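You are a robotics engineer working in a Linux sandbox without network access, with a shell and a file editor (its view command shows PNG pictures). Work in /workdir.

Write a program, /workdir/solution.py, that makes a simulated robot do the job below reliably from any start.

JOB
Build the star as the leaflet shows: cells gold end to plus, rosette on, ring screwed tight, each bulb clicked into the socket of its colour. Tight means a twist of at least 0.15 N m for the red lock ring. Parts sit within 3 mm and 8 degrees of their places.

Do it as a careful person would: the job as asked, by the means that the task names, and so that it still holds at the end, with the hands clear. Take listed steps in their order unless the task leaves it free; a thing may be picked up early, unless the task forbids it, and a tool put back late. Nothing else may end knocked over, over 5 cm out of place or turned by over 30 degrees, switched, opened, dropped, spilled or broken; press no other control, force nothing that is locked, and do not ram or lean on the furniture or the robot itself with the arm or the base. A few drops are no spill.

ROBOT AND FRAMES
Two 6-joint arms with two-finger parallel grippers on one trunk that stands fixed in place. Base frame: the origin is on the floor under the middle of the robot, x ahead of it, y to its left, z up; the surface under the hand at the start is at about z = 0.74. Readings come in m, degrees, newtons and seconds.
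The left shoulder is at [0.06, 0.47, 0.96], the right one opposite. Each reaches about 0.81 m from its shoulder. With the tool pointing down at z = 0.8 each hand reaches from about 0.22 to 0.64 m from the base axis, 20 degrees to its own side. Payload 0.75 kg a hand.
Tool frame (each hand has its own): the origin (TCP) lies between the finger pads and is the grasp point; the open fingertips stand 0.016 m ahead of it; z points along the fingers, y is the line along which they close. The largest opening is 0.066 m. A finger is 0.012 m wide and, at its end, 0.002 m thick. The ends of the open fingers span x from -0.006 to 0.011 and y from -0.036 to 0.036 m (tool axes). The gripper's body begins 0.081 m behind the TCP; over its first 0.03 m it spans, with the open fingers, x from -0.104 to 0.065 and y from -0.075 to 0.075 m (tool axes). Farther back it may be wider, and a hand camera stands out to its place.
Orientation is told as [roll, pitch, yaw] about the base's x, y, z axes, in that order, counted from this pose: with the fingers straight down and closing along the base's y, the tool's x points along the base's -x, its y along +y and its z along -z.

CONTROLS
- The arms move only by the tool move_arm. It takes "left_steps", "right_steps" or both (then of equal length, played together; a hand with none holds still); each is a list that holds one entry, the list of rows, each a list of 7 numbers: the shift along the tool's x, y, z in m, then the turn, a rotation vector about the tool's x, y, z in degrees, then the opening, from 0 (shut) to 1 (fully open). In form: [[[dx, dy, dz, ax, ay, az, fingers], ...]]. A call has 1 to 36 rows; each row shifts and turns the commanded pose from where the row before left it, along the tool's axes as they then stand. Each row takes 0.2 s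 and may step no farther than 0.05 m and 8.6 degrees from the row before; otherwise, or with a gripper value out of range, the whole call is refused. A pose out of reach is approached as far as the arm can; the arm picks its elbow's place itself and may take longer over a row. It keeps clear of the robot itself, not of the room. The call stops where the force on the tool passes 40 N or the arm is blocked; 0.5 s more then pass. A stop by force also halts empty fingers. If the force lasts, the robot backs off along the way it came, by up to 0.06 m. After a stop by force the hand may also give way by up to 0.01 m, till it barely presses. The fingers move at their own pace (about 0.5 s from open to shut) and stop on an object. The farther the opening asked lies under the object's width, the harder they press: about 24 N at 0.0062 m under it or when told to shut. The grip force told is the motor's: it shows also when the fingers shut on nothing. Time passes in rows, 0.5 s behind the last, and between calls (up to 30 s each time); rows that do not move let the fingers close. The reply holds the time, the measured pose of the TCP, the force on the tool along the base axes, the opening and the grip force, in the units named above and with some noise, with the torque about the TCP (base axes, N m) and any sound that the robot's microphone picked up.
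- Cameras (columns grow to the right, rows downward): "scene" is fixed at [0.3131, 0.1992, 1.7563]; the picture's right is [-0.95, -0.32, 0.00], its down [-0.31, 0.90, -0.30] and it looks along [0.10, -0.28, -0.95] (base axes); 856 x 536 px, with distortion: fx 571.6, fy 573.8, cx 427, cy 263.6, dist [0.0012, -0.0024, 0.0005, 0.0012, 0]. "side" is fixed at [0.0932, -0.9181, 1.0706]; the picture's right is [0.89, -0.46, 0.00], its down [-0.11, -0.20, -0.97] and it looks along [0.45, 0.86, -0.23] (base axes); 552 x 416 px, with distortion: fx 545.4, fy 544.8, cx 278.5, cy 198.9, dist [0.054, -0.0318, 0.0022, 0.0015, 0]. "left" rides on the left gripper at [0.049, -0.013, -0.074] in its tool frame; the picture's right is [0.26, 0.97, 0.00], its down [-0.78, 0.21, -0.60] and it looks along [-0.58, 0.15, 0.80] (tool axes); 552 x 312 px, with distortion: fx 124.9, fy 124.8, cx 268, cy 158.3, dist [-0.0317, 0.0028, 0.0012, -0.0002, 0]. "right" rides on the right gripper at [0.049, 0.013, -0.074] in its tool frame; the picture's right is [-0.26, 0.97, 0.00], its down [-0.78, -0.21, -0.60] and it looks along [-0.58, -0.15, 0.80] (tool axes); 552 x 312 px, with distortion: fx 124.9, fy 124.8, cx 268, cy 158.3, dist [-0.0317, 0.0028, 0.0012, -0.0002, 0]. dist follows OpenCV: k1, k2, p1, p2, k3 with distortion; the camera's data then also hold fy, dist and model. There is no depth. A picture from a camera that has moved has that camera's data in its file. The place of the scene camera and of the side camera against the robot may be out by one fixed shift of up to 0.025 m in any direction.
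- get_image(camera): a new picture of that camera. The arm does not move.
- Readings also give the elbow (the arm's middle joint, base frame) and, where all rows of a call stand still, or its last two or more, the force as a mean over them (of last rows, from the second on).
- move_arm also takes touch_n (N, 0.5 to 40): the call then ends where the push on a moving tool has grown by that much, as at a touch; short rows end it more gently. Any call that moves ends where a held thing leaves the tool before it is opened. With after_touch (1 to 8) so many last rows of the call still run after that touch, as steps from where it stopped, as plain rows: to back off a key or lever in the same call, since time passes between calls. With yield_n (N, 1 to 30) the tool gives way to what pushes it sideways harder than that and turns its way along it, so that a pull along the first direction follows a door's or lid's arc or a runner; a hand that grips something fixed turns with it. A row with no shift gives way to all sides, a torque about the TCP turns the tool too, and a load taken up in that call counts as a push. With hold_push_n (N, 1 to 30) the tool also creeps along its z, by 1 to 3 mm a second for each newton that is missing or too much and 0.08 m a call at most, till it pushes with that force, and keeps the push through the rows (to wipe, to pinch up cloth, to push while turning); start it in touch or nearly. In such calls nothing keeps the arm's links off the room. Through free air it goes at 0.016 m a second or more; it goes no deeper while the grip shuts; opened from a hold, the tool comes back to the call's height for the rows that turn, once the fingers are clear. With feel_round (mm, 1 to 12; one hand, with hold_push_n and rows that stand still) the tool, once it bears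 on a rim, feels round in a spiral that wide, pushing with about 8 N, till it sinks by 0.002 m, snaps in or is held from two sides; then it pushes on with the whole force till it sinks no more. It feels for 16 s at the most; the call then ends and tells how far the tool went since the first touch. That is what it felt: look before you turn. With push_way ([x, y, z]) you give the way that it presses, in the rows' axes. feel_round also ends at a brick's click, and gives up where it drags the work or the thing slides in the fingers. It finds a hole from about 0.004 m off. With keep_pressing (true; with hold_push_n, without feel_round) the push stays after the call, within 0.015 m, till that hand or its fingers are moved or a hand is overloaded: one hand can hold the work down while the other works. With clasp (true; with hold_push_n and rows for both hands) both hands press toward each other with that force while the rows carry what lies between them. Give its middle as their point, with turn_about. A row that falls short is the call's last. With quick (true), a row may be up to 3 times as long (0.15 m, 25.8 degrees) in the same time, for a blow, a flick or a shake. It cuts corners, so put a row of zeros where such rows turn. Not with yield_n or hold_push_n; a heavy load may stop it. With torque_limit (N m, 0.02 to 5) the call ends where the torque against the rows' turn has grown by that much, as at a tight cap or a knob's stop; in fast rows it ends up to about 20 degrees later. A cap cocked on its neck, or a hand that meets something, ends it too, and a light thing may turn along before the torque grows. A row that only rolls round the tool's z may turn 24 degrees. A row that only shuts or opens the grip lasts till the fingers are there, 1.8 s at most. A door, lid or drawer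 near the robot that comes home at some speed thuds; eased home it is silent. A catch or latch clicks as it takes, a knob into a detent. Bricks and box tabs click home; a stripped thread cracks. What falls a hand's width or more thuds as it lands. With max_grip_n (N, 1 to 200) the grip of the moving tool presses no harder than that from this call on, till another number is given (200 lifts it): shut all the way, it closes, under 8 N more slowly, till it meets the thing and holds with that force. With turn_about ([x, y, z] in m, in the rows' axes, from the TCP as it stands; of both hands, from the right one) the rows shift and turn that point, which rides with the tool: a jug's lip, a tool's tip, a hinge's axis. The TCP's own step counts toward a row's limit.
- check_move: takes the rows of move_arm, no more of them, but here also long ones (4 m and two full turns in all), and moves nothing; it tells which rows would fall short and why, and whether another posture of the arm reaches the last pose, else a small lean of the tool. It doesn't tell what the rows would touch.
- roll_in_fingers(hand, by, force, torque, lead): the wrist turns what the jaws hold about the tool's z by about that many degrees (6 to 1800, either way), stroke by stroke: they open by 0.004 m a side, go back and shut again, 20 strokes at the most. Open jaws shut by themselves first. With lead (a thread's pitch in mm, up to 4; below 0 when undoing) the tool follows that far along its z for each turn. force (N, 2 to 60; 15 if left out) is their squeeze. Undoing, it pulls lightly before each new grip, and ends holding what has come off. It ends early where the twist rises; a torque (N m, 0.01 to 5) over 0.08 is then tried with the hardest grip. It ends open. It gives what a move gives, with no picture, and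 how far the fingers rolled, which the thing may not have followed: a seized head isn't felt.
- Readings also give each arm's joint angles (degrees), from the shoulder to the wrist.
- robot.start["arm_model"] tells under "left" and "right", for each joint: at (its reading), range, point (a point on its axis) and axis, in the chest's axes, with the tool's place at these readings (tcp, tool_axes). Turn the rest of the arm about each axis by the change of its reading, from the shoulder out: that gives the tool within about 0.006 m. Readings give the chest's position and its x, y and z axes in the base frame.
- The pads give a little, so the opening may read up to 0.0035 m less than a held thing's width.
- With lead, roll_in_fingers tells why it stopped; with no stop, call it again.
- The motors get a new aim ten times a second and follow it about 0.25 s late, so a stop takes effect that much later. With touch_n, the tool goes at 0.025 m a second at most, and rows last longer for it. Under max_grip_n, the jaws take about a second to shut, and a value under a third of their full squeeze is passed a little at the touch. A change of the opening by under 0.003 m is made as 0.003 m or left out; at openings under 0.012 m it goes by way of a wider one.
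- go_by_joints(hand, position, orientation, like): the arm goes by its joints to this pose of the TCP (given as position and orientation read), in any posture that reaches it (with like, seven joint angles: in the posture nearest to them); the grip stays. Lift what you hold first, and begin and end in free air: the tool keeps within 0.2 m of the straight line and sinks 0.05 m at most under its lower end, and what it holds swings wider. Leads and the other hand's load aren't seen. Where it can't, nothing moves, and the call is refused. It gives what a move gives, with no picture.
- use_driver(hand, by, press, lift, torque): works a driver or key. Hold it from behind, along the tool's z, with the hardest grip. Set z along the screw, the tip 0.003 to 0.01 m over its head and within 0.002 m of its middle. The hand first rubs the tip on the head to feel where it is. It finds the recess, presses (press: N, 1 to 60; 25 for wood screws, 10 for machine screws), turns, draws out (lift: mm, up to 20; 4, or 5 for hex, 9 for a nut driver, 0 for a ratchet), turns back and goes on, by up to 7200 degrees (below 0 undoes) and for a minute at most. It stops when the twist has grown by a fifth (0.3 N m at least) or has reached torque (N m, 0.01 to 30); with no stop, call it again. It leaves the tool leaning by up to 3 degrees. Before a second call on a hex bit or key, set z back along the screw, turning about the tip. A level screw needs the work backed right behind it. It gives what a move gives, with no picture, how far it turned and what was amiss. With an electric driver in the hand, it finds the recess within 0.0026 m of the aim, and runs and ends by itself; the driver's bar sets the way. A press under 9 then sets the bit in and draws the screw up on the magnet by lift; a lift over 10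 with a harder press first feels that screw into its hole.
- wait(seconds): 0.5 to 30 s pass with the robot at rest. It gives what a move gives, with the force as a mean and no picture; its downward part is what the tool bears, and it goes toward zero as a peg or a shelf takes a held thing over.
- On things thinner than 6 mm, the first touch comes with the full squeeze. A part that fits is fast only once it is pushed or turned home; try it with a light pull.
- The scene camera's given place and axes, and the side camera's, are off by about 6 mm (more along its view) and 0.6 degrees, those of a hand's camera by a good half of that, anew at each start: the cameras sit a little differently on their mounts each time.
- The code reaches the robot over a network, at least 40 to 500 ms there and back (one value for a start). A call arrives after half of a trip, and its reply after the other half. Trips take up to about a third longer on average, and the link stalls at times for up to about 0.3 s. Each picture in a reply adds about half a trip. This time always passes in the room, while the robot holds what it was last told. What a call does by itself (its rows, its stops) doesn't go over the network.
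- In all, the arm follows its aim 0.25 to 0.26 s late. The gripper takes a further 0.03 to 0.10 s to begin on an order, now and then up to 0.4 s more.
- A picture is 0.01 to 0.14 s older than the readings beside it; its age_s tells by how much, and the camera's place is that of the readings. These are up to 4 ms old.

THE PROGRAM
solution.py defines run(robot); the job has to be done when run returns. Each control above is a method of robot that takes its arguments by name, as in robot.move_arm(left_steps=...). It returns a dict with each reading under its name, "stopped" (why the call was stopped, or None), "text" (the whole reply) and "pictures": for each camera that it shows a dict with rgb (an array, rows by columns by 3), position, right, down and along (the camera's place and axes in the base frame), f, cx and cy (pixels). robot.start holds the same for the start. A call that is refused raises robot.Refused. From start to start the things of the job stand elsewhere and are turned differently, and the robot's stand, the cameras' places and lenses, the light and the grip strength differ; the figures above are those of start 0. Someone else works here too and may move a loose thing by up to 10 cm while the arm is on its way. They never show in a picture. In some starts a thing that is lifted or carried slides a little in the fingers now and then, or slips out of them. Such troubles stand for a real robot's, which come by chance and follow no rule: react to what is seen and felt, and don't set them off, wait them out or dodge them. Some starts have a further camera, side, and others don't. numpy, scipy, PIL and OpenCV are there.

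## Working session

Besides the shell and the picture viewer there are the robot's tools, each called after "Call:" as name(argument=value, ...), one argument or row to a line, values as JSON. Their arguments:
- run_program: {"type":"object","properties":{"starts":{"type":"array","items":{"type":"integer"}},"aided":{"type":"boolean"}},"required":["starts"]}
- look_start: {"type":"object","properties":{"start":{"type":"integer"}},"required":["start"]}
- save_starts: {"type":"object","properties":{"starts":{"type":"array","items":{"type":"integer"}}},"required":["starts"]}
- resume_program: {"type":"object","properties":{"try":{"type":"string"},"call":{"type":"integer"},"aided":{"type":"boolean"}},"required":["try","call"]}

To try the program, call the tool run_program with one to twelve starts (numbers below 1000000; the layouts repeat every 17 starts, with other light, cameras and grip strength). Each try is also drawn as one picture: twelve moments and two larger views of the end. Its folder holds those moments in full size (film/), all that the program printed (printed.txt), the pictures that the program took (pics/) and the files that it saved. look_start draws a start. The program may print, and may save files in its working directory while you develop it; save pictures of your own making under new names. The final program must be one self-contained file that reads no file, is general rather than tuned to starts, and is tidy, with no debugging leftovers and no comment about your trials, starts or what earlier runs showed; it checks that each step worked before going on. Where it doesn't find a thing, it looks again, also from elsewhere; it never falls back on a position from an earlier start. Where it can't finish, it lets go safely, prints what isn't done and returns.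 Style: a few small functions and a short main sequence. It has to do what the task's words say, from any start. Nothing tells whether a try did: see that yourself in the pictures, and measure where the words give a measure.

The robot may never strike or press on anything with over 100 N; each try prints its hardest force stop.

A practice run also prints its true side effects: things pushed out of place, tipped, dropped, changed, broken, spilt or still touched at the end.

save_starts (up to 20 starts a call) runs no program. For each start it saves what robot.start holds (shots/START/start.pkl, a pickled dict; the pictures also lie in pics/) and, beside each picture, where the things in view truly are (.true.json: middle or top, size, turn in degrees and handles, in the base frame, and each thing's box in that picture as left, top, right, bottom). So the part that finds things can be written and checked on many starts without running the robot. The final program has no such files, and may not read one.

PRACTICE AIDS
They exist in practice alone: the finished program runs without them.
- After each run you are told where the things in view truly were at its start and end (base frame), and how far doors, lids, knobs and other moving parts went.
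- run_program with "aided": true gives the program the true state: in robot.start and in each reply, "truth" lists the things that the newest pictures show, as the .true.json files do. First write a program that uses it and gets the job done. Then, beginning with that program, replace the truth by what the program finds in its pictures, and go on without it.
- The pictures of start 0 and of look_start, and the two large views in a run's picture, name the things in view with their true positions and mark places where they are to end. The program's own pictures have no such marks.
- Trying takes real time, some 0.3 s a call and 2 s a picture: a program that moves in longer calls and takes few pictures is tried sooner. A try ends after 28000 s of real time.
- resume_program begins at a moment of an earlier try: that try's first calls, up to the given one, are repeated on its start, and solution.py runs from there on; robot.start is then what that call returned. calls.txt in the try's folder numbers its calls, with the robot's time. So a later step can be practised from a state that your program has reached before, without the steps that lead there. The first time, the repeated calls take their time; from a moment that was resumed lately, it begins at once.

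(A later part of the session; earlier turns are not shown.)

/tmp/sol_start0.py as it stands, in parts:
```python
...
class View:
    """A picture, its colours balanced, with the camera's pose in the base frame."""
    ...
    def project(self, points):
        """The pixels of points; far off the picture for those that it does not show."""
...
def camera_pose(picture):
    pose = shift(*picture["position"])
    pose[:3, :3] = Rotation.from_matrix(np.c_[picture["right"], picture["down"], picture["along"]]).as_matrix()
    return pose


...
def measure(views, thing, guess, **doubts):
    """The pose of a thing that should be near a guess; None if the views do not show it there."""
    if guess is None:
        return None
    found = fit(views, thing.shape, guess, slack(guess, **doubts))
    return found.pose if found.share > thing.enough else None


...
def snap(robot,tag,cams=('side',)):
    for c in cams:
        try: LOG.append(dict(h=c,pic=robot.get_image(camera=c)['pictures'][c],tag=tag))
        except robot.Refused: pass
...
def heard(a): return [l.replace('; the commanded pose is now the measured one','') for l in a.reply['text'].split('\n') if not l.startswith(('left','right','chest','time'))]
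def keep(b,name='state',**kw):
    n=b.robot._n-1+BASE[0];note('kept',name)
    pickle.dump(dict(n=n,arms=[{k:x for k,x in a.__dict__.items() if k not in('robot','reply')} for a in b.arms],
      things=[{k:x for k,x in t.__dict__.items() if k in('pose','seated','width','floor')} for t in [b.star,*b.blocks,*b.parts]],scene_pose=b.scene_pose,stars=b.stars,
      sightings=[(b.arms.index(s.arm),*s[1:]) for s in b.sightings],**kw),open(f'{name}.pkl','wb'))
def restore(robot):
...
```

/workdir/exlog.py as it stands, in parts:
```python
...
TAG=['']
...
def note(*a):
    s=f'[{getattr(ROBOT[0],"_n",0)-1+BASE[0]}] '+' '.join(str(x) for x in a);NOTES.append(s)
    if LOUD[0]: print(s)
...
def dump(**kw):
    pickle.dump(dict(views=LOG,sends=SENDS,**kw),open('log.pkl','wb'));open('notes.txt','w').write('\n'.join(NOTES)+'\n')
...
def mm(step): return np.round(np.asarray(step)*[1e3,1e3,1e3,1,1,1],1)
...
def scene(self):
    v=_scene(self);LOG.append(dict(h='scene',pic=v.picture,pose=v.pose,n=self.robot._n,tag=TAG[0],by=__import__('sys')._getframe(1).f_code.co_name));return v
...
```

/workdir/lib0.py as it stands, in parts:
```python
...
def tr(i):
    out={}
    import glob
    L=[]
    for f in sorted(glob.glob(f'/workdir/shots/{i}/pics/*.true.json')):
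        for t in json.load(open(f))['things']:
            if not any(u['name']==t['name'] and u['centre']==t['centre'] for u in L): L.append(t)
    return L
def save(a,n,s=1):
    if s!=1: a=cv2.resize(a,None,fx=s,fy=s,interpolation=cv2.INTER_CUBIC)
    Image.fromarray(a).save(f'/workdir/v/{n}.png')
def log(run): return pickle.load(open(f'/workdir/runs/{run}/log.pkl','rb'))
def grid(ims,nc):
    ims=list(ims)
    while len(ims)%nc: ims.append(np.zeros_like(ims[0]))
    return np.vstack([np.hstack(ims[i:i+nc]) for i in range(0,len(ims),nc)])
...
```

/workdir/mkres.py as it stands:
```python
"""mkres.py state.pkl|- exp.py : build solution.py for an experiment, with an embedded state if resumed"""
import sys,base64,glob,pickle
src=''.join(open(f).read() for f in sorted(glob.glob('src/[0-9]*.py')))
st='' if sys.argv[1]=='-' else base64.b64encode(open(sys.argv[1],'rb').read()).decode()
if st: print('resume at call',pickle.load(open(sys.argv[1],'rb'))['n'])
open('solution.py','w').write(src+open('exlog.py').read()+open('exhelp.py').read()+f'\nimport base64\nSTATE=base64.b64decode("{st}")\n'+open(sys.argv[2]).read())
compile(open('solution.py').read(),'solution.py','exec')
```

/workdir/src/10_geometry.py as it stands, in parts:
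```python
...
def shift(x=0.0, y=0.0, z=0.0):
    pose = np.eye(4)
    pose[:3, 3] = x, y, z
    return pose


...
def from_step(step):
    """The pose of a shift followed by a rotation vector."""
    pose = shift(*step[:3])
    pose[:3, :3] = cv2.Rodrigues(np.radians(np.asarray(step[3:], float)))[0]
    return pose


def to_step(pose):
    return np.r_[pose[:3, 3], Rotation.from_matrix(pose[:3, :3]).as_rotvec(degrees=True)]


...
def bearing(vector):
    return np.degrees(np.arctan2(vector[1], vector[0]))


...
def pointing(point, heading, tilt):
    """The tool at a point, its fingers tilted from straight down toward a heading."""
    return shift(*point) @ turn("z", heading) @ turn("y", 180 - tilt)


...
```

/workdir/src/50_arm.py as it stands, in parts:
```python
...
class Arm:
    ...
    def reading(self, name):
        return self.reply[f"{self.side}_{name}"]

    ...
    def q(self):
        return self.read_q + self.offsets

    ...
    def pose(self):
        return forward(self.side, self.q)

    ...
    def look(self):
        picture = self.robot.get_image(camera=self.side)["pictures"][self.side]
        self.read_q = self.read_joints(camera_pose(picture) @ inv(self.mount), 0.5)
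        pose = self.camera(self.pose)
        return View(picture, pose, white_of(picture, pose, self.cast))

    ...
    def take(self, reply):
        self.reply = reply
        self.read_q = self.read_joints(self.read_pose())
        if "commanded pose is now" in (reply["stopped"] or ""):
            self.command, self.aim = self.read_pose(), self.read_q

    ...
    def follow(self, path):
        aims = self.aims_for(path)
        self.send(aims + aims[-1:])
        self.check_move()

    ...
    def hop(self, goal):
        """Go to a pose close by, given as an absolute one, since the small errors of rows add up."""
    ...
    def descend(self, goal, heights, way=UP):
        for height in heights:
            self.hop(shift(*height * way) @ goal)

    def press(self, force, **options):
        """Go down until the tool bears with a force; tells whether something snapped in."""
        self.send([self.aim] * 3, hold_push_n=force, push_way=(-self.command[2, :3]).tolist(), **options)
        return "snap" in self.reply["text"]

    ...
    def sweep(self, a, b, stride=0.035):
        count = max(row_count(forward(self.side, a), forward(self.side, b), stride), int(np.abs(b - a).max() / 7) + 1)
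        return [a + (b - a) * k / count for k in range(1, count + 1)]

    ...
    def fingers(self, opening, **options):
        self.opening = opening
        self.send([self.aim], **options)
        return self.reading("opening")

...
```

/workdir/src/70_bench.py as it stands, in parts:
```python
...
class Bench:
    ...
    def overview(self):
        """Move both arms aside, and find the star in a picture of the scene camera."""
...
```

Call:
resume_program(
  try="030_start3",
  call=174,
  aided=true,
)

```text
start 3: the program ran to its end; ended at 603 s after 35 calls; force stops 0; side effects: none; picture: runs/031_start3/film.png
truly, at the start (base frame, m): star frame middle [0.461, -0.05, 0.771], turned 173.0 degrees; gold rosette middle [0.699, 0.26, 0.746], turned 61.0 degrees; green bulb middle [0.358, -0.336, 0.751], turned 20.0 degrees; white bulb middle [0.655, -0.263, 0.751], turned -73.0 degrees; red bulb middle [0.318, -0.426, 0.751], turned -65.0 degrees; orange bulb middle [0.635, -0.356, 0.751], turned -164.0 degrees; blue bulb middle [0.472, -0.518, 0.751], turned 113.0 degrees; yellow bulb middle [0.419, -0.352, 0.751], turned 169.0 degrees; penlight cell middle [0.363, 0.227, 0.747], turned 113.0 degrees; penlight cell middle [0.457, 0.185, 0.753], turned -122.0 degrees; red lock ring middle [0.504, 0.316, 0.746], turned 176.0 degrees; bulb holder middle [0.51, -0.35, 0.749], turned -90.0 degrees; cell rest middle [0.437, 0.197, 0.744], turned -122.0 degrees
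truly, at the end (base frame, m): star frame middle [0.388, 0.001, 0.771], turned 129.0 degrees; gold rosette middle [0.4, 0.009, 0.783], turned -90.0 degrees; green bulb middle [0.358, -0.336, 0.751], turned 20.0 degrees; white bulb middle [0.655, -0.263, 0.751], turned -73.0 degrees; red bulb middle [0.318, -0.426, 0.751], turned -65.0 degrees; orange bulb middle [0.635, -0.356, 0.751], turned -164.0 degrees; blue bulb middle [0.472, -0.518, 0.751], turned 113.0 degrees; yellow bulb middle [0.419, -0.352, 0.751], turned 169.0 degrees; penlight cell middle [0.368, -0.016, 0.765], turned 128.0 degrees; red lock ring middle [0.399, 0.009, 0.803], turned -47.0 degrees; bulb holder middle [0.51, -0.35, 0.749], turned -90.0 degrees
[174] ring 1.12 left (0, 0, 0) 0.0404
[180] down ring [-0.4 -1.   0.5  0.1 -0.2  0. ] [-0.7  0.4 -0.5]
[183] held [ -1.3   0.   20.    0.2 177.7  -2.4] 0.0388
[183] kept h3
[185] hover ring [-0.5  0.1 -0.6 -0.2 -0.1  0.1] [ 0.3 -0.3 -0.4 -0.7 -0.6 -0. ]
[187] settled [ 0.4 -0.5 14.7] [-0.   0.1 -0.1]
[188] pressed [0.3 0.  8.7] []
[191] kept p3
[191] [ -0.   -0.3  58.4   0.1  -0.  -59.9] -138.0 0.0388 [3.9, -5.6, 2.7] [0.25, 0.2, -0.04]
[192] [  1.4   0.4  53.3   1.3   0.4 -15.4] 177.0 0.0381 [0.5, -0.5, 0.3] [0.11, -0.13, 0.34] ['fingers rolled: 293.0', 'strokes: 5', 'stopped: the arm has no room for the strokes'] 356.9
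[193]   seen [ -2.7   1.6  56.4   0.9  -1.1 -15.4]
[194] [  5.1  -0.4  51.9   1.1  -0.5 -15.5] 177.0 0.0658 [8.3, -10.8, -0.7] [-0.16, -0.07, -0.01] ['stopped: the force on the tool changed by as much as was asked', 'fingers rolled: 2.0', 'strokes: 2'] 401.3
[195]   seen [ -0.4   1.   56.    0.6  -2.3 -15.4]
[196] [ 10.8  -0.3  49.    0.9  -1.7 -15.6] 177.0 0.0661 [6.3, -9.2, -0.8] [0.12, 0.02, -0.02] ['stopped: the force on the tool changed by as much as was asked', 'fingers rolled: 0.0', 'strokes: 0'] 430.2
[197]   seen [  1.3   1.4  53.9   1.4  -5.7 -15.6]
[198] [ 17.5  -2.8  39.4  -0.   -2.5 -16.1] 177.0 0.0423 [-4.1, 7.1, -0.2] [-0.31, -0.11, 0.3] ['fingers rolled: 54.0', 'strokes: 4', 'stopped: the arm has no room for the strokes'] 469.5
[199]   seen False
[200] [ 22.   -1.9  40.9  -0.9  -4.  -16.7] 177.0 0.064 [6.6, -8.7, -3.3] [-0.05, -0.12, 0.01] ['stopped: the force on the tool changed by as much as was asked', 'fingers rolled: 0.0', 'strokes: 0'] 497.4
[201]   seen False
[202] [25.1 -4.2 38.5 -1.7 -4.1 -1.1] 161.0 0.0661 [3.1, -3.8, 0.3] [-0.2, -0.12, -0.05] ['stopped: the force on the tool changed by as much as was asked', 'fingers rolled: 0.0', 'strokes: 0'] 528.3
[203]   seen False
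[204] [25.7 -0.8 47.2 -2.2 -3.5  1.8] 157.0 0.0661 [-4.7, 9.1, 1.1] [0.08, 0.11, -0.01] ['fingers rolled: 3.0', 'strokes: 3'] 590.4
[205]   seen False
```

```bash
cd /workdir && cat > t.py <<'E'
from dev import *
L=log('031_start3');print([(k,v['h'],v.get('by')) for k,v in enumerate(L['views'])])
ims=[cv2.resize(v['pic']['rgb'][40:220,130:420],None,fx=2,fy=2,interpolation=cv2.INTER_CUBIC) for v in L['views'] if v['h']=='left' and v.get('by') in('insert','run')][:5]
v=[v for v in L['views'] if v['h']=='side'][0];V=View(v['pic'],camera_pose(v['pic']),1);u=V.project(np.array([.4,0,.79])).astype(int)
ims.append(cv2.resize(v['pic']['rgb'][u[1]-36:u[1]+36,u[0]-58:u[0]+58],(580,360),interpolation=cv2.INTER_CUBIC))
save(grid(ims,3),'t')
print([t for t in tr(0) if t['name'] in('gold rosette','red lock ring','star frame')])
E
python t.py; cat runs/031_start3/calls.txt | tail -22
```

```text
[(0, 'left', 'pick'), (1, 'left', 'pick'), (2, 'left', 'insert'), (3, 'left', 'run'), (4, 'side', None), (5, 'left', 'run'), (6, 'left', 'run'), (7, 'left', 'run'), (8, 'left', 'run'), (9, 'left', 'run'), (10, 'left', 'run'), (11, 'left', 'run'), (12, 'scene', 'overview')]
[{'name': 'star frame', 'centre': [0.594, -0.065, 0.771], 'size': [0.301, 0.286, 0.063], 'yaw': 179.0, 'tilt': 0, 'foot_top_z': [0.74, 0.803], 'box': [193, 123, 250, 193]}, {'name': 'gold rosette', 'centre': [0.713, 0.17, 0.746], 'size': [0.122, 0.122, 0.013], 'yaw': 95.0, 'tilt': 0, 'foot_top_z': [0.74, 0.753], 'box': [251, 186, 278, 206]}, {'name': 'red lock ring', 'centre': [0.574, 0.287, 0.746], 'size': [0.04, 0.04, 0.013], 'yaw': 98.0, 'tilt': 0, 'foot_top_z': [0.74, 0.753], 'box': [296, 173, 307, 183]}]
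188 323.8 s move_arm
189 323.9 s get_image
190 324.0 s get_image
191 324.9 s go_by_joints
192 356.9 s roll_in_fingers
193 357.0 s get_image
194 401.3 s roll_in_fingers
195 401.4 s get_image
196 430.2 s roll_in_fingers
197 430.3 s get_image
198 469.5 s roll_in_fingers
199 469.6 s get_image
200 497.4 s roll_in_fingers
201 497.6 s get_image
202 528.3 s roll_in_fingers
203 528.4 s get_image
204 590.4 s roll_in_fingers
205 590.5 s get_image
206 591.5 s go_by_joints
207 599.4 s move_arm
208 602.8 s move_arm
209 602.9 s get_image
```

View /workdir/v/t.png

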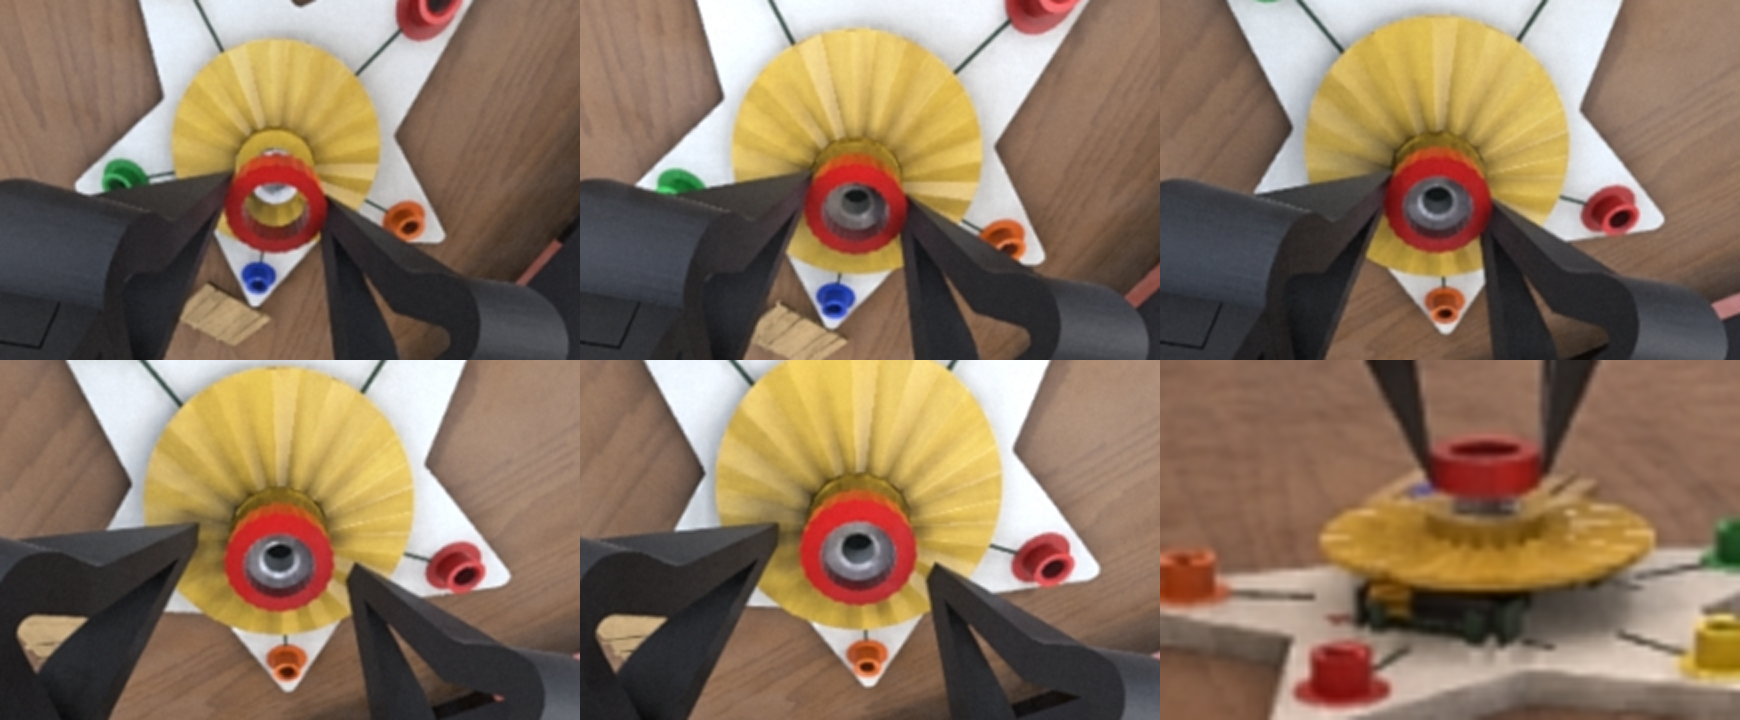

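```bash
cd /workdir
cat > e20.py <<'E'
def run(robot):
  try:
    b,S=restore(robot);star=b.star;part=b.ring;a=b.arms[0];held=S['held'];TAG[0]='ring'
    def st(): return mm(to_step(inv(star.pose)@a.pose@held))[:3],a.q[5].round(0),'lag',round(a.aim[5]-a.read_q[5],1),a.reading('opening'),a.reading('force'),a.reading('ft_torque')
    ring=a.pose@held;tight=False
    for k in range(6):
        for j in range(4):
            rows=[[0,0,.0025*10/360+(k==0 and j==0)*.0004,0,0,10,0]]*7
            for r in rows: a.command=a.command@from_step(r[:6])
            a.aim=a.aim+[0,0,0,0,0,70]
            a.take(robot.move_arm(left_steps=[rows],torque_limit=.1));note(k,j,*st(),heard(a))
            if a.reply['stopped']: tight=True;break
        if tight: break
        a.fingers(.052);top=a.pose;q=a.q.copy();q[5]=-140
        a.follow(a.sweep(a.q,q))
        v=a.look();seen=measure([v],part,a.pose@held,level=.003,height=.003,dip=3);note('  seen',mm(to_step(inv(star.pose)@seen)))
        goal=pointing(seen[:3,3]+[0,0,.0225],bearing(-a.pose[:,0]),0)
        a.descend(goal,(.006,0));held=inv(a.pose)@seen;a.fingers(0);note('  regrip',mm(to_step(held))[:3])
    keep(b,'t3',held=held)
    a.look();snap(robot,'tight')
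    for j in range(6):
        rows=[[0,0,0,0,0,1,0]]*3+[[0]*7]*2
        for r in rows: a.command=a.command@from_step(r[:6])
        a.aim=a.aim+[0,0,0,0,0,3]
        a.take(robot.move_arm(left_steps=[rows]));p=measure([b.scene()],star,star.pose);note('slow',*st(),heard(a),p is not None and mm(to_step(inv(star.pose)@p))[[0,1,5]])
    a.fingers(.052);a.hop(shift(z=.04)@a.pose);b.overview()
  finally: dump()
E
python mkres.py runs/031_start3/p3.pkl e20.py
```

```text
resume at call 191
```

Call:
resume_program(
  try="031_start3",
  call=191,
  aided=true,
)

```text
start 3: the program ran to its end; ended at 429 s after 56 calls; force stops 0; side effects: none; picture: runs/032_start3/film.png
truly, at the start (base frame, m): star frame middle [0.461, -0.05, 0.771], turned 173.0 degrees; gold rosette middle [0.699, 0.26, 0.746], turned 61.0 degrees; green bulb middle [0.358, -0.336, 0.751], turned 20.0 degrees; white bulb middle [0.655, -0.263, 0.751], turned -73.0 degrees; red bulb middle [0.318, -0.426, 0.751], turned -65.0 degrees; orange bulb middle [0.635, -0.356, 0.751], turned -164.0 degrees; blue bulb middle [0.472, -0.518, 0.751], turned 113.0 degrees; yellow bulb middle [0.419, -0.352, 0.751], turned 169.0 degrees; penlight cell middle [0.363, 0.227, 0.747], turned 113.0 degrees; penlight cell middle [0.457, 0.185, 0.753], turned -122.0 degrees; red lock ring middle [0.504, 0.316, 0.746], turned 176.0 degrees; bulb holder middle [0.51, -0.35, 0.749], turned -90.0 degrees; cell rest middle [0.437, 0.197, 0.744], turned -122.0 degrees
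truly, at the end (base frame, m): star frame middle [0.397, -0.006, 0.771], turned 127.0 degrees; gold rosette middle [0.408, 0.002, 0.783], turned -76.0 degrees; green bulb middle [0.358, -0.336, 0.751], turned 20.0 degrees; white bulb middle [0.655, -0.263, 0.751], turned -73.0 degrees; red bulb middle [0.318, -0.426, 0.751], turned -65.0 degrees; orange bulb middle [0.635, -0.356, 0.751], turned -164.0 degrees; blue bulb middle [0.472, -0.518, 0.751], turned 113.0 degrees; yellow bulb middle [0.419, -0.352, 0.751], turned 169.0 degrees; penlight cell middle [0.376, -0.021, 0.765], turned 126.0 degrees; red lock ring middle [0.408, 0.003, 0.796], turned -124.0 degrees; bulb holder middle [0.51, -0.35, 0.749], turned -90.0 degrees
[192] 0 0 [-2.9  1.  59. ] -69.0 lag 0.6 0.0388 [2.9, -3.4, -0.8] [0.15, 0.23, 0.04] []
[193] 0 1 [-4.4  2.4 58.9] 2.0 lag 0.3 0.0388 [-2.4, 3.4, -0.9] [-0.16, 0.29, 0.05] []
[194] 0 2 [-3.3  2.6 58.8] 71.0 lag 0.6 0.0385 [-1.7, 2.2, -0.2] [0.29, 0.43, 0.06] []
[195] 0 3 [-2.5  1.8 57.9] 142.0 lag 0.5 0.0385 [4.7, -5.1, -1.0] [0.1, 0.17, 0.04] []
[199]   seen [ -2.5   0.5  55.8  -0.7  -2.2 -58.1]
[202]   regrip [-2.5  2.5 23.8]
[203] 1 0 [-3.1 -1.2 54.9] -70.0 lag 0.6 0.0378 [-14.7, 20.3, 2.6] [-0.42, -0.1, 0.03] []
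[204] 1 1 [-8.7 -2.  54.1] -0.0 lag 0.6 0.0378 [8.5, -10.7, 11.5] [0.04, 0.42, 0.08] []
[205] 1 2 [-9.   1.  53.5] 70.0 lag 0.5 0.0378 [12.0, -13.3, 10.3] [0.44, 0.51, 0.04] []
[206] 1 3 [-5.9  3.2 53. ] 140.0 lag 0.3 0.0378 [8.5, -13.2, 7.3] [0.14, 0.2, 0.05] []
[210]   seen [ -4.2  -0.3  52.7  -1.4  -3.7 -57.9]
[213]   regrip [ 0.5  0.3 20.4]
[214] 2 0 [-4.1 -0.3 51.5] -70.0 lag 0.6 0.0388 [-8.8, 12.1, 2.7] [0.13, 0.08, 0.05] []
[215] 2 1 [-3.5  0.4 50.7] -0.0 lag 0.5 0.0388 [-6.5, 5.4, 2.4] [0.1, -0.33, 0.06] []
[216] 2 2 [-2.8  1.6 50.1] 70.0 lag 0.8 0.0388 [7.4, -13.8, 11.1] [0.37, 0.15, 0.05] []
[217] 2 3 [-2.9  1.1 49.6] 140.0 lag 0.8 0.0388 [-11.3, 12.8, 5.4] [0.1, -0.17, 0.07] []
[221]   seen [ -3.5  -0.6  50.3  -2.   -3.3 -58.1]
[224]   regrip [-0.5  0.7 22.8]
[225] 3 0 [-4.2 -1.5 48.1] -70.0 lag 0.6 0.0385 [-0.2, 1.7, 7.3] [-0.17, 0.07, 0.04] []
[226] 3 1 [-5.5  0.  47.4] 0.0 lag 0.3 0.0385 [0.5, 0.1, 9.5] [0.14, 0.22, 0.07] []
[227] 3 2 [-4.1  1.3 46.8] 70.0 lag 0.6 0.0385 [-12.7, 17.3, 2.4] [-0.53, -0.34, 0.06] []
[228] 3 3 [-2.4  1.6 45.5] 113.0 lag 0.0 0.0388 [-10.5, 13.2, -3.2] [-0.33, -0.33, -0.14] ['stopped in row 7 (left hand): the torque grew by the amount asked']
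[228] kept t3
[232] slow [-2.7  0.4 45.5] 114.0 lag 1.9 0.0388 [-10.0, 16.6, -2.6] [-0.45, -0.18, 0.22] [] [-4.1 -0.6 -3.6]
[234] slow [-2.6  0.9 45.3] 118.0 lag 1.7 0.0388 [0.3, -0.7, 0.4] [0.33, 0.01, 0.22] [] [-4.1  0.1 -6.7]
[236] slow [-2.3  0.7 45.4] 121.0 lag 1.3 0.0388 [-5.4, 6.9, -3.0] [0.06, -0.17, 0.09] [] [-3.8 -0.2 -9.8]
[238] slow [-2.1  0.3 45.4] 124.0 lag 1.8 0.0388 [-12.1, 14.9, -2.6] [-0.43, -0.18, 0.15] [] [ -3.4  -0.7 -11.9]
[240] slow [-1.9  1.1 45.5] 127.0 lag 1.7 0.0388 [0.8, -2.4, -0.1] [0.47, 0.02, 0.21] [] False
[242] slow [-2.3  0.7 45.3] 129.0 lag 2.4 0.0388 [11.6, -16.0, 5.3] [0.52, 0.11, 0.32] [] False
```

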